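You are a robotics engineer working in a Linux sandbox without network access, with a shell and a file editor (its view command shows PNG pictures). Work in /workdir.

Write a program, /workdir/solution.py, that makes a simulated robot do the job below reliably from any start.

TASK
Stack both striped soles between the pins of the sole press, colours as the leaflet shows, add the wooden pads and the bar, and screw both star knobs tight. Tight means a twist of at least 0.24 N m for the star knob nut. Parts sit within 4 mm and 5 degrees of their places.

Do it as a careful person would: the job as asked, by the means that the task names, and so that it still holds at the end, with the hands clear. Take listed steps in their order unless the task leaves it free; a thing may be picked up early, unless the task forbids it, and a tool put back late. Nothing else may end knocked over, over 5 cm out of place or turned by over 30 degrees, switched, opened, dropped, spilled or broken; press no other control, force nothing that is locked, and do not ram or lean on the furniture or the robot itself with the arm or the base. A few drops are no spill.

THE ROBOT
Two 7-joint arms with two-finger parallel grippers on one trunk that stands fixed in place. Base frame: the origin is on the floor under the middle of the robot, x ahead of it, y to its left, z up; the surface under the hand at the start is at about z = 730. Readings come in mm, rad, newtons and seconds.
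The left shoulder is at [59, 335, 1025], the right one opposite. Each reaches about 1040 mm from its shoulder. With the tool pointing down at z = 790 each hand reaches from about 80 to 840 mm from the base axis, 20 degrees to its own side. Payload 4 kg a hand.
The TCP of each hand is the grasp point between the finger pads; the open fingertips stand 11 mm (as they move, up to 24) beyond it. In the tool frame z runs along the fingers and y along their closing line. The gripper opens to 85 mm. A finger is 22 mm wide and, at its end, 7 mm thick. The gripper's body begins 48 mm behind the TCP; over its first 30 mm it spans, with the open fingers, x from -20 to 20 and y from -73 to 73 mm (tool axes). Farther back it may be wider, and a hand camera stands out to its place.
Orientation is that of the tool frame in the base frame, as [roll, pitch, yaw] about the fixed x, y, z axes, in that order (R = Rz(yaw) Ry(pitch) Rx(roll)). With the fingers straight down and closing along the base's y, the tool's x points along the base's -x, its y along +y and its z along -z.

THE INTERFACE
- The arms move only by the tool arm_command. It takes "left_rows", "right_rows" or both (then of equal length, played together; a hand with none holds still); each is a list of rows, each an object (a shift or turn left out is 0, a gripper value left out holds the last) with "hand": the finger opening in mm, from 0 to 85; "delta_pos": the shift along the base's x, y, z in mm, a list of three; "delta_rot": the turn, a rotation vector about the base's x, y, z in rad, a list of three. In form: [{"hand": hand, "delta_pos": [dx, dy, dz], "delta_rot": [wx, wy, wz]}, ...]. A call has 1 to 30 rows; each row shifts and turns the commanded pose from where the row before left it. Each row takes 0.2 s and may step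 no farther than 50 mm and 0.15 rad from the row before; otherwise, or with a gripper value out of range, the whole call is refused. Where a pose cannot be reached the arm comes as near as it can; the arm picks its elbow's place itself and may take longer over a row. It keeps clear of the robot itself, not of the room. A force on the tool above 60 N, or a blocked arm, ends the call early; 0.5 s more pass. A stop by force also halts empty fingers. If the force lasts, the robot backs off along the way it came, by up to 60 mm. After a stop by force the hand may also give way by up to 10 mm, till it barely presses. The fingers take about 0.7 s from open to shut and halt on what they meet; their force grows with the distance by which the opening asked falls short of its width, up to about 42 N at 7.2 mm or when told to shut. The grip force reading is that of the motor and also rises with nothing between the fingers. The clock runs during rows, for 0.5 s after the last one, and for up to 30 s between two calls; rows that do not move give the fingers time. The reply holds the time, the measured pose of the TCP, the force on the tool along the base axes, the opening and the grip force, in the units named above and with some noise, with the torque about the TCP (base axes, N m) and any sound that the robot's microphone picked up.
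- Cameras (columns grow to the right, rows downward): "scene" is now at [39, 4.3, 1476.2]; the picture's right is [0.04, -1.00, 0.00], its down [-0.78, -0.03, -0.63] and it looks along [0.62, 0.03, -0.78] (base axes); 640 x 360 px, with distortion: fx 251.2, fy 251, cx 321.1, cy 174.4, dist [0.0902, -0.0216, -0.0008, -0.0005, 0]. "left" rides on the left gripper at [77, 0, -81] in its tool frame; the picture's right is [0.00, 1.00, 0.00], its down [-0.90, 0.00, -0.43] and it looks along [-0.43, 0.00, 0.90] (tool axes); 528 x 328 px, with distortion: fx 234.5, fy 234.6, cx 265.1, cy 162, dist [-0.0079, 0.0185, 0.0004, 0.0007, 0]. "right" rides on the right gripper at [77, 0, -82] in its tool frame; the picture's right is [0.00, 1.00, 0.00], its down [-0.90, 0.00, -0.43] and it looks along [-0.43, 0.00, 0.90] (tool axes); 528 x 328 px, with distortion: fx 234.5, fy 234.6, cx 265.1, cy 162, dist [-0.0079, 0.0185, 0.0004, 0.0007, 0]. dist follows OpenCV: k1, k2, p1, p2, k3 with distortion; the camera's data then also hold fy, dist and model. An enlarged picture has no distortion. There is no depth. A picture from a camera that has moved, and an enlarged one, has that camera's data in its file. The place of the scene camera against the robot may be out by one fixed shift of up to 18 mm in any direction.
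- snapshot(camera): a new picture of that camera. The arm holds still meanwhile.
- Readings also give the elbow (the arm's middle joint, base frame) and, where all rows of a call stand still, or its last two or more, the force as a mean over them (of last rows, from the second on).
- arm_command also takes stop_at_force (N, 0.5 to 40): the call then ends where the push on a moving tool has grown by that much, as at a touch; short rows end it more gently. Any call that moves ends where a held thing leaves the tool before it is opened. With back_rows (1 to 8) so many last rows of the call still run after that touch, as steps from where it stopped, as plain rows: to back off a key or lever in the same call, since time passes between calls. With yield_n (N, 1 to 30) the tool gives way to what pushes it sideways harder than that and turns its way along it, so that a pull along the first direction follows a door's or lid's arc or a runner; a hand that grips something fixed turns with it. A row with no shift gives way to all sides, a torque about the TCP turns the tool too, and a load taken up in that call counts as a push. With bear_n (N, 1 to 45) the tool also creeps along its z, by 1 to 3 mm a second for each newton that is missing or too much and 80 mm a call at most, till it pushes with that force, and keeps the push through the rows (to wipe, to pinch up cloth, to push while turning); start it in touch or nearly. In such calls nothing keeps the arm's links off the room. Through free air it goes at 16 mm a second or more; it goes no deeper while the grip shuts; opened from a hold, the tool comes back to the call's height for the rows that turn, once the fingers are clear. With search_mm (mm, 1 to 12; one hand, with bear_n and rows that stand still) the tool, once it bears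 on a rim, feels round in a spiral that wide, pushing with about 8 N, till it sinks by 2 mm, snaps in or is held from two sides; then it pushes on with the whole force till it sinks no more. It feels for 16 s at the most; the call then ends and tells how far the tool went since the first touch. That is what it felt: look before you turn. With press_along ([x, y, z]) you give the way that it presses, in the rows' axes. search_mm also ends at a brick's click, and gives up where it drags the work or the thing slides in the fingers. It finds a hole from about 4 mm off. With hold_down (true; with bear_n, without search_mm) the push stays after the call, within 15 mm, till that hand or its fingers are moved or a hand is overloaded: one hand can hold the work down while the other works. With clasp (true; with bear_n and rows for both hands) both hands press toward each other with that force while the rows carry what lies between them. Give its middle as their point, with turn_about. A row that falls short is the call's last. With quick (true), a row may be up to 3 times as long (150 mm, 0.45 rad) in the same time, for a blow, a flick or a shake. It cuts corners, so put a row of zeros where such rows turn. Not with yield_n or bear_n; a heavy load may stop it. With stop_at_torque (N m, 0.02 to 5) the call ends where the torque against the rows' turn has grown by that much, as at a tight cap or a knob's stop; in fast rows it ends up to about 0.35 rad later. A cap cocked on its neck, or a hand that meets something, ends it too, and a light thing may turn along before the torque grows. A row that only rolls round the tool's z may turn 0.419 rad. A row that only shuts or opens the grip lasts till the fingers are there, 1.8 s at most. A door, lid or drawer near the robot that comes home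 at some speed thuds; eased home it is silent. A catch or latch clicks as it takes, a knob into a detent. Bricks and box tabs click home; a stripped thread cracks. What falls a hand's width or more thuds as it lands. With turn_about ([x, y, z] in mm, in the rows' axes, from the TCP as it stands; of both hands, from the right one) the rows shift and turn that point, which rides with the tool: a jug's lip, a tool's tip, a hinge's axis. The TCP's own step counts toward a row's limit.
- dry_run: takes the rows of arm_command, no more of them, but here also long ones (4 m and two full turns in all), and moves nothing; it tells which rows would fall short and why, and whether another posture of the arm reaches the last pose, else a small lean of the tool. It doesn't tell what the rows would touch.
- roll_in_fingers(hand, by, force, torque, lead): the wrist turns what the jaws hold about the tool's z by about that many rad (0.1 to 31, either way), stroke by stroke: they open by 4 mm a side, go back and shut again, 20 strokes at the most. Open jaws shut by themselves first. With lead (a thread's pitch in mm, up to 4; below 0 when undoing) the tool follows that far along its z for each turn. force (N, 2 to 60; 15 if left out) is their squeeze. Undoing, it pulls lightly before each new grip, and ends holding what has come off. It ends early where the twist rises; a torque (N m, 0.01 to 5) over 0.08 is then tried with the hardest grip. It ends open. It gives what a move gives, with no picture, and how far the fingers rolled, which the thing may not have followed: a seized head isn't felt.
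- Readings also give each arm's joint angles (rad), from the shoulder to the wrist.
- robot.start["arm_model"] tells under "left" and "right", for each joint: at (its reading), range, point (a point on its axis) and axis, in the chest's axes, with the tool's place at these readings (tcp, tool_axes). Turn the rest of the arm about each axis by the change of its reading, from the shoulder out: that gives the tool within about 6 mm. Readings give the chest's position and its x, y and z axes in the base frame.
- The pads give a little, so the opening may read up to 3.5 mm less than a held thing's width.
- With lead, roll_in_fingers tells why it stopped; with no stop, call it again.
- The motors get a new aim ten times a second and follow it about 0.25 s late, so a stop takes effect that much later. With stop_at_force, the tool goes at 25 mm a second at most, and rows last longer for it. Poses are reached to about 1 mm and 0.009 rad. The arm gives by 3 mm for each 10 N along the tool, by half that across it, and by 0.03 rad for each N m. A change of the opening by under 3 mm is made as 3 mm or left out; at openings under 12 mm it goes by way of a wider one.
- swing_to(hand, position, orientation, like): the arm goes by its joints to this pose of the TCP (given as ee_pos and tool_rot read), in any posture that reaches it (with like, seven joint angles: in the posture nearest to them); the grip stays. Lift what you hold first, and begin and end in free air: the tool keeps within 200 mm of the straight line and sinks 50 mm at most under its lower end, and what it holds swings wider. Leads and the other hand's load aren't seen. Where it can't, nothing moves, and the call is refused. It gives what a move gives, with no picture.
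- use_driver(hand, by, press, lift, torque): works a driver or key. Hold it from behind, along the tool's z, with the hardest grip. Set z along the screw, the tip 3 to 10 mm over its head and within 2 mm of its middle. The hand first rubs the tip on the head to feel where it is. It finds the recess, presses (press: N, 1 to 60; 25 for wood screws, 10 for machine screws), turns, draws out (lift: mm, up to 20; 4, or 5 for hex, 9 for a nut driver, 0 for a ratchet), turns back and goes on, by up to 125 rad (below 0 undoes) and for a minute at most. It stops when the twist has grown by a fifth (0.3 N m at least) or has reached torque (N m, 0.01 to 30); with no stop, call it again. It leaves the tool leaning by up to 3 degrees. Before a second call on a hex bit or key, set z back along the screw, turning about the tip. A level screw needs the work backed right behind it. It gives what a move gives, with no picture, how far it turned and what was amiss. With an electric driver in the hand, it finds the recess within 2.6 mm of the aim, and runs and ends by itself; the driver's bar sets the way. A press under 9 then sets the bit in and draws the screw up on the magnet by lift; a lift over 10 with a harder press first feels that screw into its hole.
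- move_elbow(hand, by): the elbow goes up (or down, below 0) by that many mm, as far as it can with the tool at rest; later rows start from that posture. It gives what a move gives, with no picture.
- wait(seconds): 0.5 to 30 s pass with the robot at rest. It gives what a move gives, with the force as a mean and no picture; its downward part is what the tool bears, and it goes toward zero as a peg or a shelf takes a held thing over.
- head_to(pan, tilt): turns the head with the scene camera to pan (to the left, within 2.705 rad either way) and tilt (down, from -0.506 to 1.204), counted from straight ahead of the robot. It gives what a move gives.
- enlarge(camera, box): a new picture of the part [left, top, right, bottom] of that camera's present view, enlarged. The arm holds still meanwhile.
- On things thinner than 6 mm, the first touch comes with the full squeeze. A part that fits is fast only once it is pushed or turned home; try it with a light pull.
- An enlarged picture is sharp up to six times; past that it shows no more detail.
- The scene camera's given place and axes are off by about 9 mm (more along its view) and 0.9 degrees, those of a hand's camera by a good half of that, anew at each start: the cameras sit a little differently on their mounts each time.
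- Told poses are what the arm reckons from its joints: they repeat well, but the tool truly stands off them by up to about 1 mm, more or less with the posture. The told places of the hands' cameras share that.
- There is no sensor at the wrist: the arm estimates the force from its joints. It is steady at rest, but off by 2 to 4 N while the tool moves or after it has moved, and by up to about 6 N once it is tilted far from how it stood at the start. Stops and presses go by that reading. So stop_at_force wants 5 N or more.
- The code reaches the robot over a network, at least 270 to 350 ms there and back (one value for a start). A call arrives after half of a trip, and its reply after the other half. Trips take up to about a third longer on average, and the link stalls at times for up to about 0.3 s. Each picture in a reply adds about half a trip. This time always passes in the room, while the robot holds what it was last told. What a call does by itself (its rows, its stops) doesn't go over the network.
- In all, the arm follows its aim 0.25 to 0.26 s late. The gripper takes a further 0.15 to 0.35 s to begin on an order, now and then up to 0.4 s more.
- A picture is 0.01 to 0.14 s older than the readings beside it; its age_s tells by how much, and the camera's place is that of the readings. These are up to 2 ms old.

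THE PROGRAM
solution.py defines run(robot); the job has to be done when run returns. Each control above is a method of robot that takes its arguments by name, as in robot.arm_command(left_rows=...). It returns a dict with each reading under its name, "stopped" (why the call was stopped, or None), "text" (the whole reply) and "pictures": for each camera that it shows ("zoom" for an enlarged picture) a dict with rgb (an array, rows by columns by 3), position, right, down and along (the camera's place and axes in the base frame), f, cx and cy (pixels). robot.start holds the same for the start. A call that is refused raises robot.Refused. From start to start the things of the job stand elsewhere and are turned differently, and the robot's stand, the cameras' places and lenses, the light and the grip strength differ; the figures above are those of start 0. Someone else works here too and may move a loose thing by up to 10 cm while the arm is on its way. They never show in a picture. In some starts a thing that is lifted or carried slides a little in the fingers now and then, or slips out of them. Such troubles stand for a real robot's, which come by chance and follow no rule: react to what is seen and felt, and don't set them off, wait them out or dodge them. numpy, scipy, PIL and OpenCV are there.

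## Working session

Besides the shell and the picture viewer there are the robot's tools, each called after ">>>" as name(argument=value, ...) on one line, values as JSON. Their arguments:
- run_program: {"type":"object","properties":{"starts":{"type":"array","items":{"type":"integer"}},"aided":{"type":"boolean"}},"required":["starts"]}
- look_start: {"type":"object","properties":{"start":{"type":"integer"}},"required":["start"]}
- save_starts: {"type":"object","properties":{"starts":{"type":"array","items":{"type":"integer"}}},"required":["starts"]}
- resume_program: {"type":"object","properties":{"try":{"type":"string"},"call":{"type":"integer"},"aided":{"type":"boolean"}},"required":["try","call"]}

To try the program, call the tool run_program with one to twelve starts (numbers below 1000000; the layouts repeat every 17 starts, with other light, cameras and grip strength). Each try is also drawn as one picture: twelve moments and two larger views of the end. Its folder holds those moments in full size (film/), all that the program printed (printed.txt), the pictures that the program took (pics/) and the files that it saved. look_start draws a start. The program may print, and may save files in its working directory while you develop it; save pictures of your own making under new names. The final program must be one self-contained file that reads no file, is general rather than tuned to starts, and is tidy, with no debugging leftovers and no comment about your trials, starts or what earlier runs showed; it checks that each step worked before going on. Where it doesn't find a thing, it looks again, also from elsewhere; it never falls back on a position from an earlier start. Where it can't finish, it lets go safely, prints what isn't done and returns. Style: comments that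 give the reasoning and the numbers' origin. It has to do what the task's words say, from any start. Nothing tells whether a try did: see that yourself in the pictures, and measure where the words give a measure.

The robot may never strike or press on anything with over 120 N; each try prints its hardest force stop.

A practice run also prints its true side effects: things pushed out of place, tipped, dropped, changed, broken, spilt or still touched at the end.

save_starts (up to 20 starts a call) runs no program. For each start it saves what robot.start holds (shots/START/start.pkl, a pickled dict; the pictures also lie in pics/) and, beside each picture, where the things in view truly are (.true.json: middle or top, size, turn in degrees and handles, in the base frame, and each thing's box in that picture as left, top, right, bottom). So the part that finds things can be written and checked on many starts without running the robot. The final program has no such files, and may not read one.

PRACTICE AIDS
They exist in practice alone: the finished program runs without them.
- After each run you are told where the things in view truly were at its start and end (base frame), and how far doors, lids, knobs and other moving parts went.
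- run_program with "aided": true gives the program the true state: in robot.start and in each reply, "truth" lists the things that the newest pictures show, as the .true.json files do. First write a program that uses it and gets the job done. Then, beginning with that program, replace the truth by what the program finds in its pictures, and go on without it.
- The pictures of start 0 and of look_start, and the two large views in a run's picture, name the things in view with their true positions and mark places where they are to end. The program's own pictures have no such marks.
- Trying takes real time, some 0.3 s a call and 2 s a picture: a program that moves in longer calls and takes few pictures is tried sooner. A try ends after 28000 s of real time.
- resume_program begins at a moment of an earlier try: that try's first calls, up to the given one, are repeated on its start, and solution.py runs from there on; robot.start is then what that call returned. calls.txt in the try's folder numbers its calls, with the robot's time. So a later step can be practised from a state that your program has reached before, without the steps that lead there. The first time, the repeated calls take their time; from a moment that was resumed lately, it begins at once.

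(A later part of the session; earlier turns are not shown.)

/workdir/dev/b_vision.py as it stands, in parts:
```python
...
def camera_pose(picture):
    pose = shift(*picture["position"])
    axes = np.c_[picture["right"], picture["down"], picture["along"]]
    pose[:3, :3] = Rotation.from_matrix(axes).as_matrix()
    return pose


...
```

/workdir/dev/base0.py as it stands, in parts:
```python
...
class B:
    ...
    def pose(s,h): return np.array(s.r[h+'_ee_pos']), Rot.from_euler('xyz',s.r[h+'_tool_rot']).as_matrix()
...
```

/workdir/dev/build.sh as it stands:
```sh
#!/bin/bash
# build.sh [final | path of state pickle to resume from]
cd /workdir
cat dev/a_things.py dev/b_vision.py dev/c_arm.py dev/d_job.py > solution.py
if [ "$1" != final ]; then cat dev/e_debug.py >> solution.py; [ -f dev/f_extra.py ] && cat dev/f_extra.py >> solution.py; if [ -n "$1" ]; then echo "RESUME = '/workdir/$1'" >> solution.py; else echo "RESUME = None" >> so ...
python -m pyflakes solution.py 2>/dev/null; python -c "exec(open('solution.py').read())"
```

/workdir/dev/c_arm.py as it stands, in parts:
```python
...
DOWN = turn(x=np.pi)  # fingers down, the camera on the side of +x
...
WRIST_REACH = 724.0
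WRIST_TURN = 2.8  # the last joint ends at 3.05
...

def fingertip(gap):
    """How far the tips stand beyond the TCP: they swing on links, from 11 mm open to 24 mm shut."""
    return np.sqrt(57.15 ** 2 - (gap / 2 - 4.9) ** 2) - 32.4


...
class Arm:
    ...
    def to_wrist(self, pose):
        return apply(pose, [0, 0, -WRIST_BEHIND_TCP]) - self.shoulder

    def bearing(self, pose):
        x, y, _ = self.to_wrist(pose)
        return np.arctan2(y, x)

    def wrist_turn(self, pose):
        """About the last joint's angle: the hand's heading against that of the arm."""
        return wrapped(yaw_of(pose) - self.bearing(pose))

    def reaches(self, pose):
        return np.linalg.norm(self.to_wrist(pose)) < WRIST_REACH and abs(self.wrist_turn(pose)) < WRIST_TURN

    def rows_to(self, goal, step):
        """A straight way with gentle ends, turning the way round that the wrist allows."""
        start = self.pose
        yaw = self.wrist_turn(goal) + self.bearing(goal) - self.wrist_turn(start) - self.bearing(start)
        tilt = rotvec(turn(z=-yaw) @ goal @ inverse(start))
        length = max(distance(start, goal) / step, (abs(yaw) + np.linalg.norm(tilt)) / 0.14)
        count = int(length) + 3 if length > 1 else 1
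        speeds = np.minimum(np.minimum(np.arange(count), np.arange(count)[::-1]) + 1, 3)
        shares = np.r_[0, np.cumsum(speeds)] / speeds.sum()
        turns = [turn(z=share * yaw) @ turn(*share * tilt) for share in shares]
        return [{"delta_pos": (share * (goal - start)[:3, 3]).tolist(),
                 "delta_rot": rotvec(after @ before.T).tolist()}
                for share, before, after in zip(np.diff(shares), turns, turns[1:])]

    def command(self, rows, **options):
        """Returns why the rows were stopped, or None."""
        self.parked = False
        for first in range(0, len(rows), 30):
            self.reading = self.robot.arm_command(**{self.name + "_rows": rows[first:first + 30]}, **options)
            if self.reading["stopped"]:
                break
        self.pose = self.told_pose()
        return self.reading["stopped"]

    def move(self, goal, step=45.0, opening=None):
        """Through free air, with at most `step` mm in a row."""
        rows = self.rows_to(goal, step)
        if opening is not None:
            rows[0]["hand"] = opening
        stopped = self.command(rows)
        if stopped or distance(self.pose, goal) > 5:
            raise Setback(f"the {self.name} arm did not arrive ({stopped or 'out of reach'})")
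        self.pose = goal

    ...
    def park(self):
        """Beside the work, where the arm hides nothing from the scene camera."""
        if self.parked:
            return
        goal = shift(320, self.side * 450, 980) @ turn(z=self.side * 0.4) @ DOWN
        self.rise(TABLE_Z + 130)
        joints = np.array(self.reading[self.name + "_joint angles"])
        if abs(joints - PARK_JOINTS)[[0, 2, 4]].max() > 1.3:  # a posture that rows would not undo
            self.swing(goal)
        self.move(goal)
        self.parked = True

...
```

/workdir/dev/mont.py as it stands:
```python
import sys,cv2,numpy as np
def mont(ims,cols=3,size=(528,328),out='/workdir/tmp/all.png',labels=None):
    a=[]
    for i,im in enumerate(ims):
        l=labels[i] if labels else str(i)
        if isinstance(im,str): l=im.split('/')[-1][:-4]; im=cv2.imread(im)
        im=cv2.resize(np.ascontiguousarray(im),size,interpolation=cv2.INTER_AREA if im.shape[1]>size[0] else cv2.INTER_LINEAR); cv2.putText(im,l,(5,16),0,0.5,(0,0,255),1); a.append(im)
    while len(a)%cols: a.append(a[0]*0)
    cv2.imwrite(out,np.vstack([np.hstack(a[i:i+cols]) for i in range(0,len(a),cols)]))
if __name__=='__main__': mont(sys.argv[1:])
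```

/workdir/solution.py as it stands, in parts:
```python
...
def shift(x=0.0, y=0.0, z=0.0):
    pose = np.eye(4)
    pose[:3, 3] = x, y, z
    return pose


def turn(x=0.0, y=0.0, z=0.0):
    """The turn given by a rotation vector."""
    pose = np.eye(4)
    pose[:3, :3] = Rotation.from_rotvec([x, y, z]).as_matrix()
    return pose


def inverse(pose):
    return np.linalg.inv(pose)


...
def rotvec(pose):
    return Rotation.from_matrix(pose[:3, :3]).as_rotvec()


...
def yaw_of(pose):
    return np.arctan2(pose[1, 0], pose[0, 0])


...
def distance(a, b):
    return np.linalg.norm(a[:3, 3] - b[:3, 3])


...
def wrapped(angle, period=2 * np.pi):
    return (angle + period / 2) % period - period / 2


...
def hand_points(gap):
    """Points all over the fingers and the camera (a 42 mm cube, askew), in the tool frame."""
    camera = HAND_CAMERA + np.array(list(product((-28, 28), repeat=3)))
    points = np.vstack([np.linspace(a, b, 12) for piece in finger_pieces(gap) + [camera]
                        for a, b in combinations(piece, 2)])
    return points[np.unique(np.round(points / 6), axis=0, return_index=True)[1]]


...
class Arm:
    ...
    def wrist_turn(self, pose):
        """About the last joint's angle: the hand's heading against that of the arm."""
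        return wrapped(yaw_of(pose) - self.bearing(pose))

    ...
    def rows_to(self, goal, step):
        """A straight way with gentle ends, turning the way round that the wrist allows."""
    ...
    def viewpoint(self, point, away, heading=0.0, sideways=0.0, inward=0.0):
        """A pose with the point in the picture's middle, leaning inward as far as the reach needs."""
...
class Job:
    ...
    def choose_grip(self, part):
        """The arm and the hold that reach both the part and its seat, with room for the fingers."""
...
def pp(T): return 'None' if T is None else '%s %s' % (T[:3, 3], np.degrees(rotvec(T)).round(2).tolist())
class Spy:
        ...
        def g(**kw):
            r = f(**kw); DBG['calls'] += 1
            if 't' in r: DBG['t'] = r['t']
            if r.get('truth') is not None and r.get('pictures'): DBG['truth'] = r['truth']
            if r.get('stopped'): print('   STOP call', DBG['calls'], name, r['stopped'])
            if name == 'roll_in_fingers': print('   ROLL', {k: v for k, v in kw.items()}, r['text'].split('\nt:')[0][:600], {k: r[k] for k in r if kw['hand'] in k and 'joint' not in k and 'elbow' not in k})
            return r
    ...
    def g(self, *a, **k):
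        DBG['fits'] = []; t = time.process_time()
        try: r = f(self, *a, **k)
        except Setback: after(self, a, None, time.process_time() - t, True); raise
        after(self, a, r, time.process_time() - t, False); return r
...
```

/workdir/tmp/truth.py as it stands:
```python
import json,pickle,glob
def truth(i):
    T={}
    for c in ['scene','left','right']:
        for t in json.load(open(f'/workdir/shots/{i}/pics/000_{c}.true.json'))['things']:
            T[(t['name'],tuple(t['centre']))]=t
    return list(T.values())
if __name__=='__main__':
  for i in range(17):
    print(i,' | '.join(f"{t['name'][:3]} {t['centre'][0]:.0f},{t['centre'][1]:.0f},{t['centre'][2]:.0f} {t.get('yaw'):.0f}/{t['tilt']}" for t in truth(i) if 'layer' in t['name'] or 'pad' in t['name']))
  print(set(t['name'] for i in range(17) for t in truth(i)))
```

```bash
cd /workdir && ls dev && wc -l solution.py && tail -3 solution.py && python - <<'E'
# offline sanity test of the planner and row generation
import pickle,time
exec(open('solution.py').read())
class R: pass
r=R(); r.start=pickle.load(open('shots/0/start.pkl','rb')); job=Job(r)
job.press=shift(650,29,742)
for a in job.arms: a.press=job.press
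print(len(hand_points(50)))
p=job.parts[1]; p.pose=shift(533,-267,748)@turn(z=.06); g=job.choose_grip(p); print(pp(p.pose@g.hold))
p=job.parts[0]; p.pose=shift(760,434,748)@turn(z=.06); g=job.choose_grip(p)
p=job.parts[12]; p.pose=shift(789,20,744); g=job.choose_grip(p)
p=job.parts[13]; p.pose=shift(532,108,751); g=job.choose_grip(p)
a=job.arms[1]
for v in ((0, 0, 0), (1.5, 0, 0), (0.5, 0.5, 0), (-0.5, -0.5, 0), (-1.5, 0, 0), (0, 0, 0.6)):
    T=a.viewpoint(job.press[:3,3],235,*v); print(T[:3,3],T[:3,2]*10,a.wrist_turn(T))
rows=a.rows_to(T,45); print(len(rows),max(np.linalg.norm(r['delta_rot']) for r in rows))
E
```

```text
a_things.py
b_vision.py
base0.py
build.sh
c_arm.py
d_job.py
e_debug.py
fit0.py
fit1.py
mont.py
mv.py
t_fingers.py
t_gap.py
t_scene.py
1089 solution.py
    except Exception: print(traceback.format_exc())
    print('END calls', DBG['calls'], 't', DBG['t'], 'cpu', time.process_time())
RESUME = None
1046
GRIP right black layer right hold [-25.2  -3.6  18.1] [-0.0, 0.0, -4.87] roll [ 0.  0. -0.] cpu 0.0 [-0.353, 0.522, -1.0, 1.389, 0.433, 1.461, 2.506]
[ 508.1 -272.1  766.1] [179.99, -2.25, -0.0]
GRIP left black layer left hold [-25.2   3.6  18.1] [-0.0, 0.0, 4.87] roll [0. 0. 0.] cpu 0.0 [-0.14, 0.272, -0.696, 1.553, 0.176, 1.379, 2.571]
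GRIP bar left hold [ 0.  38.4 14.1] [-28.71, -28.71, -86.64] roll [-0. -4.  0.] cpu 0.2 [-0.14, 0.272, -0.696, 1.553, 0.176, 1.379, 2.571]
GRIP knob left hold [ 0.5  1.4 11.5] [-0.0, 0.0, -18.0] roll [0. 0. 0.] cpu 0.0 [-0.14, 0.272, -0.696, 1.553, 0.176, 1.379, 2.571]
[648.3  28.2 883.7] [  0.  -0. -10.] -0.00023501028858730066
[650.7  27.3 883.7] [  0.   0. -10.] 1.5026258158792603
[678.7 -33.8 865.7] [-2.1  4.3 -8.8] 0.7527892707505486
[606.9  83.2 865.6] [ 2.9 -3.8 -8.8] -0.7530604865882715
[649.1  30.6 883.7] [ -0.  -0. -10.] -1.502657746235787
[580.5 -13.6 857.9] [ 4.8  3.  -8.3] -0.00037159063073932685
25 0.11537140407745455
```

>>> run_program(starts=[0], aided=true)

```text
start 0: the program ran to its end; ended at 14 s after 3 calls; force stops 0; side effects: none; picture: runs/008_start0/film.png
truly, at the start (base frame, mm): black sole layer middle [723.0, 334.0, 745.0], turned 84.0 degrees; orange sole layer middle [553.0, 440.0, 745.0], turned 84.0 degrees; white sole layer middle [714.0, 246.0, 745.0], turned 84.0 degrees; blue sole layer middle [535.0, 265.0, 745.0], turned 84.0 degrees; yellow sole layer middle [732.0, 422.0, 745.0], turned 84.0 degrees; pressure pad middle [544.0, 353.0, 749.0], turned 84.0 degrees; black sole layer middle [533.0, -267.0, 745.0], turned -87.0 degrees; orange sole layer middle [717.0, -344.0, 745.0], turned -87.0 degrees; white sole layer middle [527.0, -180.0, 745.0], turned -87.0 degrees; blue sole layer middle [712.0, -257.0, 745.0], turned -87.0 degrees; yellow sole layer middle [538.0, -355.0, 745.0], turned -87.0 degrees; pressure pad middle [707.0, -169.0, 749.0], turned -87.0 degrees; press bar middle [789.0, 20.0, 737.0], turned -90.0 degrees; star knob nut middle [532.0, 108.0, 740.0], turned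 135.0 degrees; star knob nut middle [492.0, -22.0, 740.0], turned 129.0 degrees; slatted rest middle [623.0, -262.0, 736.0], turned -87.0 degrees
truly, at the end (base frame, mm): black sole layer middle [723.0, 334.0, 745.0], turned 84.0 degrees; orange sole layer middle [553.0, 440.0, 745.0], turned 84.0 degrees; white sole layer middle [714.0, 246.0, 745.0], turned 84.0 degrees; blue sole layer middle [535.0, 265.0, 745.0], turned 84.0 degrees; yellow sole layer middle [732.0, 422.0, 745.0], turned 84.0 degrees; pressure pad middle [544.0, 353.0, 749.0], turned 84.0 degrees; black sole layer middle [533.0, -267.0, 745.0], turned -87.0 degrees; orange sole layer middle [717.0, -344.0, 745.0], turned -87.0 degrees; white sole layer middle [527.0, -180.0, 745.0], turned -87.0 degrees; blue sole layer middle [712.0, -257.0, 745.0], turned -87.0 degrees; yellow sole layer middle [538.0, -355.0, 745.0], turned -87.0 degrees; pressure pad middle [707.0, -169.0, 749.0], turned -87.0 degrees; press bar middle [789.0, 20.0, 737.0], turned -90.0 degrees; star knob nut middle [532.0, 108.0, 740.0], turned 135.0 degrees; star knob nut middle [492.0, -22.0, 740.0], turned 129.0 degrees; header card middle [645.0, -558.0, 805.0], turned 0.0 degrees
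Traceback (most recent call last):
  File "solution.py", line 1086, in run
    _run(spy)
    ~~~~^^^^^
  File "solution.py", line 990, in run
    job.do()
    ~~~~~~^^
  File "solution.py", line 980, in do
    self.find_press()
    ~~~~~~~~~~~~~~~^^
  File "solution.py", line 753, in find_press
    camera = camera_pose(self.robot.head_to(pan=pan, tilt=0.9)["pictures"]["scene"])
                         ~~~~~~~~~~~~~~~~~~~~~~~~~~~~~~~~~~~~~~~~~~~~~~~~~^^^^^^^^^
KeyError: 'scene'

END calls 3 t 14.1 cpu 0.456237934
```

```bash
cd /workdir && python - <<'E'
s=open('dev/d_job.py').read()
s=s.replace('''            camera = camera_pose(self.robot.head_to(pan=pan, tilt=0.9)["pictures"]["scene"])
''','''            self.robot.head_to(pan=pan, tilt=0.9)
            camera = camera_pose(self.robot.snapshot(camera="scene")["pictures"]["scene"])
''')
open('dev/d_job.py','w').write(s)
import sys; sys.path.insert(0,'tmp')
from truth import truth
for i in range(17):
    T=truth(i)
    ys=[t['centre'][1] for t in T if 'layer' in t['name'] or 'pad' in t['name']]
    print(i,min(ys),max(ys),[(t['name'],t['centre'],t['size'],t.get('yaw')) for t in T if not any(k in t['name'] for k in('layer','pad','bar','knob','rest'))])
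E
dev/build.sh
```

```text
0 -355.0 440.0 []
1 -481.0 346.0 []
2 -440.0 370.0 []
3 -497.0 327.0 []
4 -390.0 443.0 []
5 -369.0 452.0 []
6 -378.0 447.0 []
7 -518.0 269.0 []
8 -341.0 511.0 []
9 -525.0 299.0 []
10 -437.0 404.0 []
11 -528.0 278.0 []
12 -540.0 275.0 []
13 -553.0 301.0 []
14 -447.0 354.0 []
15 -445.0 410.0 []
16 -453.0 364.0 []
```

>>> run_program(starts=[0], aided=true)

```text
start 0: the program ran to its end; ended at 64 s after 24 calls; force stops 0; side effects: none; picture: runs/009_start0/film.png
truly, at the start (base frame, mm): black sole layer middle [723.0, 334.0, 745.0], turned 84.0 degrees; orange sole layer middle [553.0, 440.0, 745.0], turned 84.0 degrees; white sole layer middle [714.0, 246.0, 745.0], turned 84.0 degrees; blue sole layer middle [535.0, 265.0, 745.0], turned 84.0 degrees; yellow sole layer middle [732.0, 422.0, 745.0], turned 84.0 degrees; pressure pad middle [544.0, 353.0, 749.0], turned 84.0 degrees; black sole layer middle [533.0, -267.0, 745.0], turned -87.0 degrees; orange sole layer middle [717.0, -344.0, 745.0], turned -87.0 degrees; white sole layer middle [527.0, -180.0, 745.0], turned -87.0 degrees; blue sole layer middle [712.0, -257.0, 745.0], turned -87.0 degrees; yellow sole layer middle [538.0, -355.0, 745.0], turned -87.0 degrees; pressure pad middle [707.0, -169.0, 749.0], turned -87.0 degrees; press bar middle [789.0, 20.0, 737.0], turned -90.0 degrees; star knob nut middle [532.0, 108.0, 740.0], turned 135.0 degrees; star knob nut middle [492.0, -22.0, 740.0], turned 129.0 degrees; slatted rest middle [623.0, -262.0, 736.0], turned -87.0 degrees
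truly, at the end (base frame, mm): black sole layer middle [723.0, 334.0, 745.0], turned 84.0 degrees; orange sole layer middle [553.0, 440.0, 745.0], turned 84.0 degrees; white sole layer middle [714.0, 246.0, 745.0], turned 84.0 degrees; blue sole layer middle [535.0, 265.0, 745.0], turned 84.0 degrees; yellow sole layer middle [732.0, 422.0, 745.0], turned 84.0 degrees; pressure pad middle [544.0, 353.0, 749.0], turned 84.0 degrees; black sole layer middle [533.0, -267.0, 745.0], turned -87.0 degrees; orange sole layer middle [717.0, -344.0, 745.0], turned -87.0 degrees; white sole layer middle [527.0, -180.0, 745.0], turned -87.0 degrees; blue sole layer middle [712.0, -257.0, 745.0], turned -87.0 degrees; yellow sole layer middle [538.0, -355.0, 745.0], turned -87.0 degrees; pressure pad middle [707.0, -169.0, 749.0], turned -87.0 degrees; press bar middle [789.0, 20.0, 737.0], turned -90.0 degrees; star knob nut middle [532.0, 108.0, 740.0], turned 135.0 degrees; star knob nut middle [492.0, -22.0, 740.0], turned 129.0 degrees; leaflet middle [955.0, -80.0, 863.0], turned -98.0 degrees
CAL left mount err [ -0.4  -2.7   9.8 -10.9   7.5  -1.9] press [649.8  30.3 742.8] [-0.04, -0.06, -0.05] cpu 4.5 [0.447, 0.565, -0.028, 1.955, 0.065, 0.024, -0.045]
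    sup [0.92, 0.26, 0.17, 0.16] [ 0.4  0.   0.4  0.6 -2.8 -0.4]
    sup [0.96, 0.34, 0.25, 0.2] [-0.3 -0.1 -0.6 -0.4 -2.  -0.4]
    sup [0.89, 0.28, 0.28, 0.31] [ 0.7 -0.   0.4 -2.   1.2  0.7]
    sup [0.93, 0.29, 0.25, 0.22] [-0.1 -0.1 -0.5 -1.1 -0.8  1.3]
    sup [0.98, 0.35, 0.39, 0.34] [-0.   0.3  0.2 -2.1 -2.1 -0.3]
    sup [0.88, 0.33, 0.37, 0.27] [-0.2 -0.   0.1  1.8  2.1 -0.7]
CAL right mount err [ 0.  0.  0. -0. -0.  0.] press None cpu 1.4 [0.476, 1.347, -0.663, 0.023, 0.564, 1.855, 1.293]
    sup [0.94, 0.22, 0.34, 0.94] 
    sup [0.96, 0.32, 0.39, 0.26] 
Stopped: the right arm did not arrive (out of reach).
Not done: left black layer, right black layer, left orange layer, right orange layer, left white layer, right white layer, left blue layer, right blue layer, left yellow layer, right yellow layer, left pad, right pad, bar, knob, knob
END calls 24 t 63.4 cpu 8.244446518
```

```bash
cd /workdir && cat > dev/fk.py <<'E'
import pickle,numpy as np
from scipy.spatial.transform import Rotation as Rot
S=pickle.load(open('/workdir/shots/0/start.pkl','rb'))
def fk(h,q):
    m=S['arm_model'][h]; J=m['joints'] if 'joints' in m else None
    R=np.eye(3); t=np.zeros(3); pts=[]
    for j,a in zip(J,q):
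        p=np.array(j['point']); r=Rot.from_rotvec(np.array(j['axis'])*(a-j['at'])).as_matrix()
        pts.append(R@p+t)
        t=t+R@(p-r@p); R=R@r
    c=np.array(S['chest position'])
    return R@np.array(m['tcp'])+t+c, R@np.array(m['tool_axes']).T, np.array(pts)+c
if __name__=='__main__':
    np.set_printoptions(suppress=True,precision=2)
    print(S['arm_model']['right'])
    print(fk('right',[0.476, 1.347, -0.663, 0.023, 0.564, 1.855, 1.293]))
E
python dev/fk.py; tail -8 runs/009_start0/calls.txt
```

```text
{'at': [-0.35221, 0.52185, -1.00007, 1.39015, 0.43267, 1.45997, 2.50647], 'range': [[-3.05433, 3.05433], [-2.19911, 2.19911], [-3.05433, 3.05433], [0.03491, 2.53073], [-3.05433, 3.05433], [-2.04204, 2.04204], [-3.05433, 3.05433]], 'point': [[60.0, -330.0, -128.4], [58.1, -335.0, 0.0], [154.4, -377.2, 182.4], [249.7, -408.5, 367.4], [413.7, -281.3, 347.3], [498.5, -219.0, 335.8], [498.3, -218.3, 168.3]], 'axis': [[0.0, 0.0, 1.0], [0.3449, 0.9386, 0.0], [-0.468, 0.172, -0.8669], [-0.4984, 0.7587, 0.4196], [-0.802, -0.5872, 0.1092], [-0.5905, 0.807, 0.003], [0.0007, -0.0032, 1.0]], 'slides': [False, False, False, False, False, False, False], 'tcp': [498.2, -217.8, 26.3], 'tool_axes': [[-1.0, 0.0035, 0.0007], [0.0035, 1.0, 0.0032], [-0.0007, 0.0032, -1.0]]}
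17 47.2 s arm_command
18 47.5 s enlarge
19 51.9 s arm_command
20 55.8 s arm_command
21 56.1 s enlarge
22 60.4 s arm_command
23 60.7 s enlarge
24 63.4 s arm_commandTraceback (most recent call last):
  File "/workdir/dev/fk.py", line 16, in <module>
    print(fk('right',[0.476, 1.347, -0.663, 0.023, 0.564, 1.855, 1.293]))
          ~~^^^^^^^^^^^^^^^^^^^^^^^^^^^^^^^^^^^^^^^^^^^^^^^^^^^^^^^^^^^^
  File "/workdir/dev/fk.py", line 7, in fk
    for j,a in zip(J,q):
               ~~~^^^^^
TypeError: 'NoneType' object is not iterable
```

View /workdir/runs/009_start0/film.png

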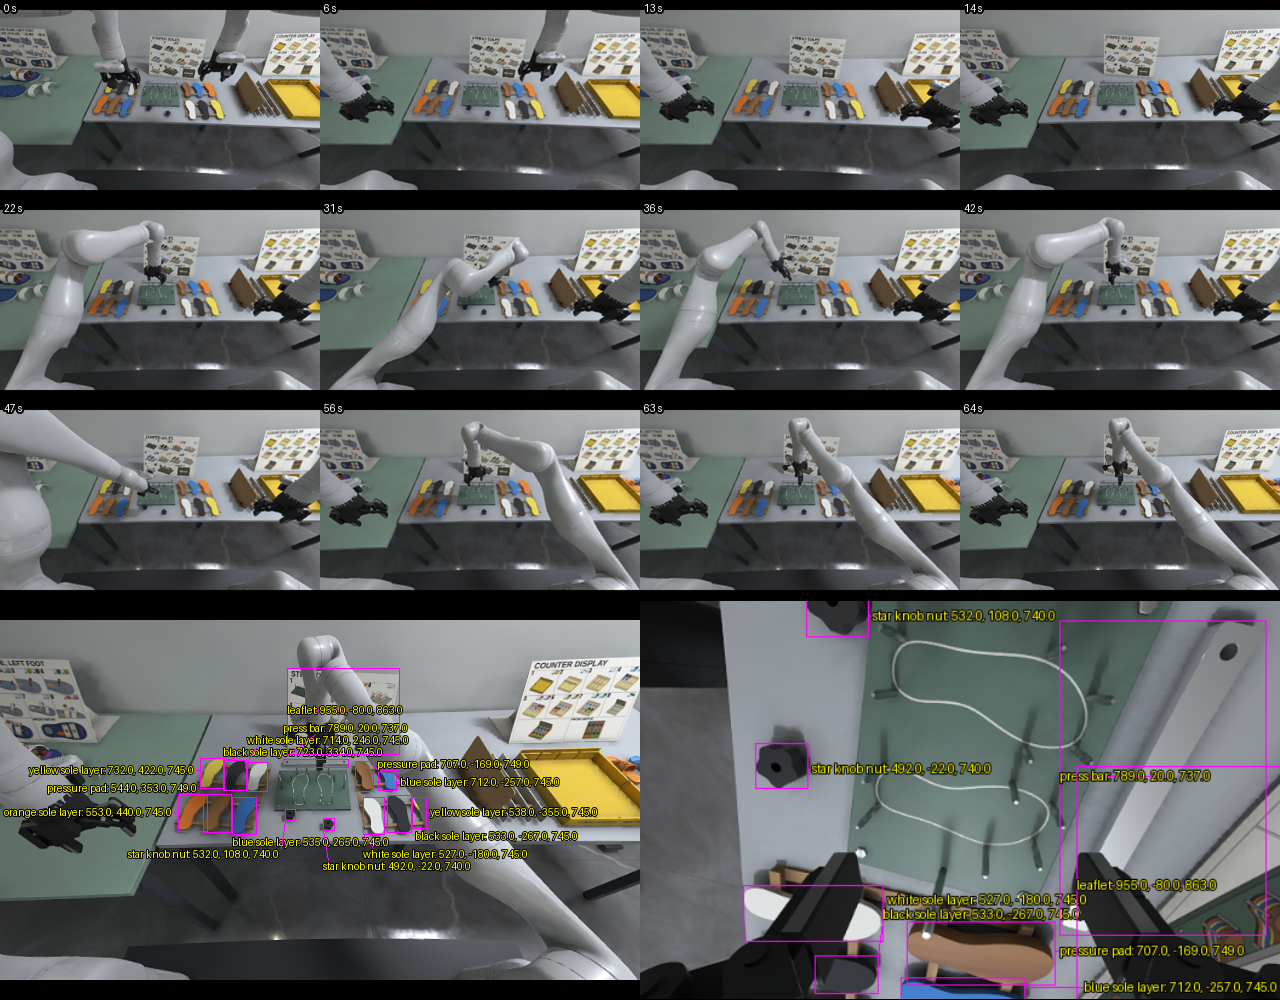

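```bash
cd /workdir && cat > dev/fk.py <<'E'
import pickle,numpy as np
from scipy.spatial.transform import Rotation as Rot
S=pickle.load(open('/workdir/shots/0/start.pkl','rb'))
def fk(h,q):
    m=S['arm_model'][h]
    R=np.eye(3); t=np.zeros(3); pts=[]
    for p,ax,at,a in zip(m['point'],m['axis'],m['at'],q):
        p=np.array(p); r=Rot.from_rotvec(np.array(ax)*(a-at)).as_matrix()
        pts.append(R@p+t)
        t=t+R@(p-r@p); R=R@r
    c=np.array(S['chest position'])
    return R@np.array(m['tcp'])+t+c, R@np.array(m['tool_axes']).T, np.array(pts)+c
if __name__=='__main__':
    np.set_printoptions(suppress=True,precision=2)
    p,R,pts=fk('right',[0.476, 1.347, -0.663, 0.023, 0.564, 1.855, 1.293]); print(p,R,pts,np.linalg.norm(pts[5]-pts[1]),sep='\n')
E
python dev/fk.py; cat runs/009_start0/pics/023_zoom.json; cat runs/009_start0/pics/021_zoom.json; ls runs/009_start0
```

```text
[660.15  14.44 882.95]
[[-0.23  0.97 -0.11]
 [ 0.97  0.24  0.04]
 [ 0.07 -0.1  -0.99]]
[[  60.1  -330.    896.6 ]
 [  62.5  -334.78 1025.  ]
 [ 247.81 -246.43 1071.66]
 [ 427.03 -148.33 1122.11]
 [ 603.95  -48.18 1168.46]
 [ 695.27    0.76 1190.15]
 [ 676.21    8.24 1023.9 ]]
735.0233748647256
calls.txt
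film
film.png
pics
printed.txt
solution.pycat: runs/009_start0/pics/023_zoom.json: No such file or directory
cat: runs/009_start0/pics/021_zoom.json: No such file or directory
```

```bash
cd /workdir && python - <<'E'
s=open('dev/c_arm.py').read()
i=s.index("    def wrist_turn(self, pose):"); j=s.index("    def command(self, rows")
s=s[:i]+'''    def wrist_turn(self, pose):
        """About the last joint's angle: the hand's heading against that of the arm."""
        return wrapped(attitude(pose)[2] - self.bearing(pose))

    def reaches(self, pose):
        return np.linalg.norm(self.to_wrist(pose)) < WRIST_REACH and abs(self.wrist_turn(pose)) < WRIST_TURN

    def drawn_in(self, pose):
        """The pose, shifted toward the shoulder if it would stretch the arm out."""
        x, y, z = self.to_wrist(pose)
        excess = max(1 - np.sqrt((WRIST_REACH + 4) ** 2 - z ** 2) / np.hypot(x, y), 0)
        return shift(-excess * x, -excess * y) @ pose

    def rows_to(self, goal, step):
        """A straight way with gentle ends, turning the way round that the wrist allows."""
        start = self.pose
        change = attitude(goal) - attitude(start)
        change[2] = self.wrist_turn(goal) + self.bearing(goal) - self.wrist_turn(start) - self.bearing(start)
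        length = max(distance(start, goal) / step, np.linalg.norm(change) / 0.13)
        count = int(length) + 3 if length > 1 else 1
        speeds = np.minimum(np.minimum(np.arange(count), np.arange(count)[::-1]) + 1, 3)
        way = [start] + [self.drawn_in(hand_pose((start + share * (goal - start))[:3, 3],
                                                 *attitude(start) + share * change))
                         for share in np.cumsum(speeds) / speeds.sum()]
        return [{"delta_pos": (after - before)[:3, 3].tolist(),
                 "delta_rot": rotvec(after @ inverse(before)).tolist()} for before, after in zip(way, way[1:])]

'''+s[j:]
s=s.replace('''def fingertip(gap):''','''def hand_pose(position, lean_x, lean_y, heading):
    return shift(*position) @ turn(lean_x, lean_y) @ turn(z=heading) @ DOWN


def attitude(pose):
    """The counterpart of hand_pose: the hand's lean about the base's x and y, and its heading."""
    x, y, z = pose[:3, 2]
    lean = np.array([y, -x]) / np.sinc(np.arccos(np.clip(-z, -1, 1)) / np.pi)
    return np.r_[lean, yaw_of(turn(*-lean) @ pose)]


def fingertip(gap):''')
s=s.replace("goal = shift(320, self.side * 450, 980) @ turn(z=self.side * 0.4) @ DOWN","goal = hand_pose((320, self.side * 450, 980), 0, 0, self.side * 0.4)")
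s=s.replace("def move(self, goal, step=45.0, opening=None):","def move(self, goal, step=42.0, opening=None):")
open('dev/c_arm.py','w').write(s)
E
dev/build.sh; python - <<'E'
import pickle,time
exec(open('/workdir/solution.py').read())
for a in [(0.3,-0.2,1.0),(0,0,-3),(0.6,0.5,2)]: print(attitude(hand_pose((0,0,0),*a))*10)
class R: pass
r=R(); r.start=pickle.load(open('/workdir/shots/0/start.pkl','rb')); job=Job(r)
a=job.arms[1]
for v in ((0, 0, 0), (1.5, 0, 0), (0.5, 0.5, 0), (-0.5, -0.5, 0), (-1.5, 0, 0), (0, 0, 0.6)):
    T=a.viewpoint(np.array([690,90,742.]),235,*v); rows=a.rows_to(T,42); print(len(rows),max(np.linalg.norm(r['delta_rot']) for r in rows),max(np.linalg.norm(r['delta_pos']) for r in rows)); a.pose=T
r.start=pickle.load(open('/workdir/shots/0/start.pkl','rb')); job=Job(r); job.press=shift(650,29,742)
for a in job.arms: a.press=job.press
p=job.parts[12]; p.pose=shift(789,20,744); g=job.choose_grip(p)
E
ls runs/009_start0/pics
```

```text
[ 3. -2. 10.]
[  0.   0. -30.]
[ 6.  5. 20.]
22 0.1274665026070473 19.069938938882196
14 0.12500000000000028 0.20961734758363576
11 0.12797466710303312 7.698470307328792
13 0.1219275561203536 12.394520455833467
11 0.12797466710303296 7.729980097637513
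15 0.12045955589507845 5.005720639276116
GRIP bar left hold [ 0.  38.4 14.1] [-28.71, -28.71, -86.64] roll [-0. -4.  0.] cpu 0.3 [-0.14, 0.272, -0.696, 1.553, 0.176, 1.379, 2.571]
000_left.json
000_left.png
000_right.json
000_right.png
000_scene.json
000_scene.png
006_scene.json
006_scene.png
007_zoom.json
007_zoom.png
008_zoom.json
008_zoom.png
011_zoom.json
011_zoom.png
013_zoom.json
013_zoom.png
016_zoom.json
016_zoom.png
019_zoom.json
019_zoom.png
022_zoom.json
022_zoom.png
025_zoom.json
025_zoom.png
029_zoom.json
029_zoom.png
031_zoom.json
031_zoom.png
```

>>> run_program(starts=[0], aided=true)

```text
start 0: the program ran to its end; ended at 316 s after 131 calls; force stops 0; side effects: none; picture: runs/010_start0/film.png
truly, at the start (base frame, mm): black sole layer middle [723.0, 334.0, 745.0], turned 84.0 degrees; orange sole layer middle [553.0, 440.0, 745.0], turned 84.0 degrees; white sole layer middle [714.0, 246.0, 745.0], turned 84.0 degrees; blue sole layer middle [535.0, 265.0, 745.0], turned 84.0 degrees; yellow sole layer middle [732.0, 422.0, 745.0], turned 84.0 degrees; pressure pad middle [544.0, 353.0, 749.0], turned 84.0 degrees; black sole layer middle [533.0, -267.0, 745.0], turned -87.0 degrees; orange sole layer middle [717.0, -344.0, 745.0], turned -87.0 degrees; white sole layer middle [527.0, -180.0, 745.0], turned -87.0 degrees; blue sole layer middle [712.0, -257.0, 745.0], turned -87.0 degrees; yellow sole layer middle [538.0, -355.0, 745.0], turned -87.0 degrees; pressure pad middle [707.0, -169.0, 749.0], turned -87.0 degrees; press bar middle [789.0, 20.0, 737.0], turned -90.0 degrees; star knob nut middle [532.0, 108.0, 740.0], turned 135.0 degrees; star knob nut middle [492.0, -22.0, 740.0], turned 129.0 degrees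; slatted rest middle [623.0, -262.0, 736.0], turned -87.0 degrees
truly, at the end (base frame, mm): black sole layer middle [693.0, 336.0, 745.0], turned 80.0 degrees; orange sole layer middle [553.0, 446.0, 745.0], turned 85.0 degrees; white sole layer middle [717.0, 255.0, 745.0], turned 85.0 degrees; blue sole layer middle [537.0, 271.0, 745.0], turned 85.0 degrees; yellow sole layer middle [732.0, 430.0, 745.0], turned 85.0 degrees; pressure pad middle [545.0, 358.0, 749.0], turned 85.0 degrees; black sole layer middle [533.0, -267.0, 745.0], turned -87.0 degrees; orange sole layer middle [717.0, -344.0, 745.0], turned -87.0 degrees; white sole layer middle [527.0, -180.0, 745.0], turned -87.0 degrees; blue sole layer middle [712.0, -257.0, 745.0], turned -87.0 degrees; yellow sole layer middle [538.0, -355.0, 745.0], turned -87.0 degrees; pressure pad middle [707.0, -169.0, 749.0], turned -87.0 degrees; press bar middle [789.0, 20.0, 737.0], turned -90.0 degrees; star knob nut middle [532.0, 108.0, 740.0], turned 135.0 degrees; star knob nut middle [492.0, -22.0, 740.0], turned 129.0 degrees; slatted rest middle [635.0, 351.0, 736.0], turned -95.0 degrees
 seat [ 58.3 256.7  -1.1]
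left black layer: the fingers do not hold it (gap 28 mm)
GRIP left black layer left hold [-25.2   3.6  18.1] [-0.0, 0.0, 4.87] roll [0. 0. 0.] cpu 0.0 [-0.133, 0.942, -0.26, 0.988, 0.209, 1.253, -0.033]
  [85 t210] look left black layer sup 0.93 n2 [709.1 335.2 745.3] [-1.79, 2.32, -7.81] err [ 0.9  0.1 -2.7] true yaw 83.0 tilt 180  | seat [ 58.8 257.4  -2.9]
  [87 t212] look left black layer sup 0.99 n2 [708.8 335.  747. ] [-0.49, 0.83, -7.64] err [ 0.8 -0.1 -1. ] true yaw 83.0 tilt 180  | seat [ 58.6 257.1  -1.2]
left black layer: the fingers do not hold it (gap 28 mm)
GRIP left black layer left hold [-25.2   3.6  18.1] [-0.0, 0.0, 4.87] roll [0. 0. 0.] cpu 0.0 [-0.138, 0.948, -0.279, 0.983, 0.229, 1.26, -0.054]
  [97 t236] look left black layer sup 0.92 n2 [706.2 335.7 745.2] [-1.56, 2.34, -9.49] err [ 1.1 -0.4 -2.8] true yaw 81.0 tilt 180  | seat [ 56.  257.8  -3. ]
  [99 t239] look left black layer sup 1.00 n2 [706.1 335.6 747.2] [-0.93, 0.94, -9.34] err [ 1.  -0.5 -0.8] true yaw 81.0 tilt 180  | seat [ 55.9 257.7  -1. ]
left black layer: the fingers do not hold it (gap 28 mm)
GRIP left black layer left hold [-25.2   3.6  18.1] [-0.0, 0.0, 4.87] roll [0. 0. 0.] cpu 0.0 [-0.148, 0.942, -0.283, 0.998, 0.222, 1.248, -0.019]
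  [109 t264] look left black layer sup 0.91 n2 [703.7 335.6 745.7] [-0.93, 2.17, -10.37] err [ 0.6  0.5 -2.3] true yaw 80.0 tilt 180  | seat [ 53.5 257.7  -2.5]
  [111 t266] look left black layer sup 1.00 n2 [703.7 335.4 747. ] [-0.72, 0.92, -10.17] err [ 0.6  0.3 -1. ] true yaw 80.0 tilt 180  | seat [ 53.5 257.5  -1.2]
left black layer: the fingers do not hold it (gap 28 mm)
GRIP left black layer left hold [-25.2   3.6  18.1] [-0.0, 0.0, 4.87] roll [0. 0. 0.] cpu 0.0 [-0.147, 0.932, -0.278, 1.016, 0.22, 1.241, -0.003]
  [121 t290] look left black layer sup 0.88 n2 [696.  336.1 745.5] [-1.13, 1.98, -10.42] err [ 0.9  0.  -2.5] true yaw 80.0 tilt 180  | seat [ 45.8 258.2  -2.7]
  [123 t293] look left black layer sup 0.99 n2 [695.7 336.  747.2] [-0.34, 0.93, -10.25] err [ 0.7 -0.  -0.8] true yaw 80.0 tilt 180  | seat [ 45.5 258.2  -1. ]
left black layer: the fingers do not hold it (gap 28 mm)
Stopped: the left black layer could not be put in.
Not done: left black layer, right black layer, left orange layer, right orange layer, left white layer, right white layer, left blue layer, right blue layer, left yellow layer, right yellow layer, left pad, right pad, bar, knob, knob
END calls 131 t 316.2 cpu 29.008123348
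```

```bash
cd /workdir && head -50 runs/010_start0/printed.txt; sed -n 30,52p runs/010_start0/calls.txt; ls runs/010_start0 runs/010_start0/film; python dev/mont.py $(ls runs/010_start0/o*.jpg | head -6)
```

```text
CAL left mount err [ -0.4  -3.1  10.2 -11.8   7.7  -1.4] press [649.9  30.3 742.4] [-0.05, -0.06, -0.06] cpu 5.6 [0.464, 0.56, -0.01, 1.958, 0.269, 0.024, -0.26]
    sup [0.88, 0.27, 0.16, 0.15] [ 0.2 -0.   0.1  1.  -3.4 -0.2]
    sup [0.95, 0.24, 0.34, 0.31] [-0.3  0.  -0.6 -2.  -1.  -0.6]
    sup [0.88, 0.31, 0.3, 0.33] [ 0.4 -0.1  0.5 -1.8 -0.5  0.7]
    sup [0.93, 0.3, 0.27, 0.21] [-0.2  0.1 -0.6 -1.  -2.   0.6]
    sup [0.98, 0.34, 0.39, 0.34] [ 0.1  0.2  0.2 -2.2  0.3 -0.1]
    sup [0.87, 0.35, 0.31, 0.35] [-0.1 -0.1  0.3  2.6  2.1 -0.4]
CAL right mount err [-1.5  0.7  4.3 -4.6 -2.1  2.2] press [649.8  30.1 743.1] [0.07, 0.03, -0.41] cpu 4.8 [0.428, 0.625, -0.155, 1.871, 1.019, 0.089, -0.969]
    sup [0.94, 0.24, 0.34, 0.26] [-0.5 -0.  -0.6 -2.5 -1.2  0.2]
    sup [0.96, 0.32, 0.38, 0.24] [-0.2  0.4 -0.   2.8  1.  -0.4]
    sup [0.9, 0.28, 0.15, 0.25] [ 0.1 -0.   0.4  2.5 -0.3  0.4]
    sup [0.88, 0.31, 0.28, 0.34] [-0.3 -0.2 -0.9  6.2  1.5 -1. ]
    sup [0.92, 0.36, 0.28, 0.24] [ 0.5  0.3  0.5 -1.1 -0.8  1.9]
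    sup [0.95, 0.34, 0.3, 0.33] [ 1.2 -0.8  0.7 -0.4  1.7 -0.6]
SURVEY cpu 14.1
    left black layer [723.8 334.8 748. ] [-0.42, 0.78, -5.64] [0.93, 0.84, 0.49, 0.46]
    right black layer [ 535.3 -267.9  746. ] [0.25, 0.12, 3.46] [0.99, 0.99, 0.86, 0.68]
    left orange layer [554.8 441.4 747. ] [0.21, 0.2, -5.95] [1.0, 0.91, 0.65, 0.48]
    right orange layer [ 719.4 -344.7  747. ] [0.01, 0.23, 3.24] [1.0, 1.0, 1.0, 0.49]
    left white layer [715.7 247.9 746.9] [-1.45, 0.09, -5.96] [1.0, 0.9, 0.64, 0.58]
    right white layer [ 528.3 -178.9  748.1] [-0.43, 0.2, 3.32] [1.0, 1.0, 1.0, 0.0]
    left blue layer [536.  265.7 747.8] [1.11, 0.5, -5.76] [1.0, 1.0, 0.91, 0.51]
    right blue layer [ 714.  -256.5  747.2] [-0.07, 0.28, 3.23] [1.0, 1.0, 1.0, 0.42]
    left yellow layer [733.5 422.6 746.9] [0.01, -0.01, -6.16] [1.0, 1.0, 0.7, 0.57]
    right yellow layer [ 539.7 -355.6  747.1] [-0.19, 0.16, 3.35] [1.0, 1.0, 1.0, 0.42]
    left pad [548.2 355.6 751.8] [0.96, -0.41, -6.25] [0.98, 0.83, 0.42, 0.36]
    right pad [ 710.  -168.7  754.1] [-0.21, 0.24, 3.42] [0.99, 0.98, 0.46, 0.28]
    bar [792.1  20.1 741.5] [0.89, 0.53, 0.76] [0.76, 0.0, 0.0, 0.0]
    knob [494.3 -21.6 749.3] [-0.56, 1.0, -15.04] [0.92, 0.79, 0.79, 0.5, 0.5, 0.41]
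    knob [534.5 108.9 749.7] [-0.15, 0.78, -10.66] [0.92, 0.79, 0.79, 0.5, 0.5, 0.41]
== left black layer at call 35 t 84
GRIP left black layer left hold [-25.2   3.6  18.1] [-0.0, 0.0, 4.87] roll [0. 0. 0.] cpu 0.0 [-0.562, 0.038, -0.124, 2.053, 0.0, 1.054, 0.037]
  [37 t103] look left black layer sup 0.92 n2 [723.8 334.  745.4] [-1.95, 2.28, -6.54] err [ 0.6 -0.  -2.6] true yaw 84.0 tilt 180  | seat [ 73.6 256.2  -2.8]
  [39 t105] look left black layer sup 0.99 n2 [723.5 334.1 746.9] [-0.99, 1.0, -6.43] err [ 0.4  0.1 -1.1] true yaw 84.0 tilt 180  | seat [ 73.3 256.3  -1.3]
left black layer: the fingers do not hold it (gap 28 mm)
GRIP left black layer left hold [-25.2   3.6  18.1] [-0.0, 0.0, 4.87] roll [0. 0. 0.] cpu 0.0 [-0.126, 0.981, -0.258, 0.906, 0.197, 1.292, -0.047]
  [49 t129] look left black layer sup 0.89 n2 [716.8 334.4 745.9] [-0.66, 1.53, -7.9] err [ 0.7  0.4 -2.1] true yaw 83.0 tilt 180  | seat [ 66.6 256.6  -2.3]
  [51 t132] look left black layer sup 1.00 n2 [716.7 334.3 746.6] [-0.76, 0.94, -7.89] err [ 0.7  0.3 -1.4] true yaw 83.0 tilt 180  | seat [ 66.5 256.5  -1.6]
left black layer: the fingers do not hold it (gap 28 mm)
GRIP left black layer left hold [-25.2   3.6  18.1] [-0.0, 0.0, 4.87] roll [0. 0. 0.] cpu 0.0 [-0.131, 0.967, -0.276, 0.939, 0.227, 1.283, -0.045]
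  [61 t156] look left black layer sup 0.94 n2 [713.4 335.  745. ] [-2.19, 2.53, -7.99] err [ 0.2 -0.1 -3. ] true yaw 83.0 tilt 180  | seat [ 63.2 257.2  -3.2]
  [63 t158] look left black layer sup 1.00 n2 [713.3 335.2 746.7] [-1.08, 1.05, -7.89] err [ 0.2  0.1 -1.3] true yaw 83.0 tilt 180  | seat [ 63.  257.4  -1.5]
left black layer: the fingers do not hold it (gap 28 mm)
GRIP left black layer left hold [-25.2   3.6  18.1] [-0.0, 0.0, 4.87] roll [0. 0. 0.] cpu 0.0 [-0.138, 0.962, -0.272, 0.951, 0.209, 1.279, -0.038]
  [73 t183] look left black layer sup 0.91 n2 [708.6 334.5 745.3] [-0.34, 1.8, -8.43] err [ 0.5 -0.5 -2.7] true yaw 82.0 tilt 180  | seat [ 58.4 256.7  -2.9]
  [75 t185] look left black layer sup 0.99 n2 [708.5 334.5 747.1] [-0.66, 0.97, -8.33] err [ 0.4 -0.5 -0.9] true yaw 82.0 tilt 180  | seat [ 58.3 256.7  -1.1]
left black layer: the fingers do not hold it (gap 28 mm)
GRIP left black layer left hold [-25.2   3.6  18.1] [-0.0, 0.0, 4.87] roll [0. 0. 0.] cpu 0.0 [-0.133, 0.942, -0.26, 0.988, 0.209, 1.253, -0.033]
  [85 t210] look left black layer sup 0.93 n2 [709.1 335.2 745.3] [-1.79, 2.32, -7.81] err [ 0.9  0.1 -2.7] true yaw 83.0 tilt 180  | seat [ 58.8 257.4  -2.9]
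  [87 t212] look left black layer sup 0.99 n2 [708.8 335.  747. ] [-0.49, 0.83, -7.64] err [ 0.8 -0.1 -1. ] true yaw 83.0 tilt 180  | seat [ 58.6 257.1  -1.2]
30 78.7 s arm_command
31 79.0 s enlarge
32 83.8 s arm_command
33 84.1 s enlarge
34 85.6 s enlarge
35 97.6 s enlarge
36 102.7 s arm_command
37 103.0 s enlarge
38 105.2 s arm_command
39 105.5 s enlarge
40 108.2 s arm_command
41 110.1 s arm_command
42 115.1 s arm_command
43 116.1 s arm_command
44 122.1 s arm_command
45 123.5 s arm_command
46 125.7 s arm_command
47 127.7 s arm_command
48 129.2 s arm_command
49 129.5 s enlarge
50 131.7 s arm_command
51 132.0 s enlarge
52 134.7 s arm_command
runs/010_start0:
calls.txt
film
film.png
o037_look.jpg
o039_look.jpg
o049_look.jpg
o051_look.jpg
o061_look.jpg
o063_look.jpg
o073_look.jpg
o075_look.jpg
o085_look.jpg
o087_look.jpg
o097_look.jpg
o099_look.jpg
o109_look.jpg
o111_look.jpg
o121_look.jpg
o123_look.jpg
pics
printed.txt
s035.pkl
solution.py

runs/010_start0/film:
00_0s.png
01_15s.png
02_37s.png
03_61s.png
04_84s.png
05_110s.png
06_132s.png
07_158s.png
08_190s.png
09_229s.png
10_271s.png
11_316s.png
```

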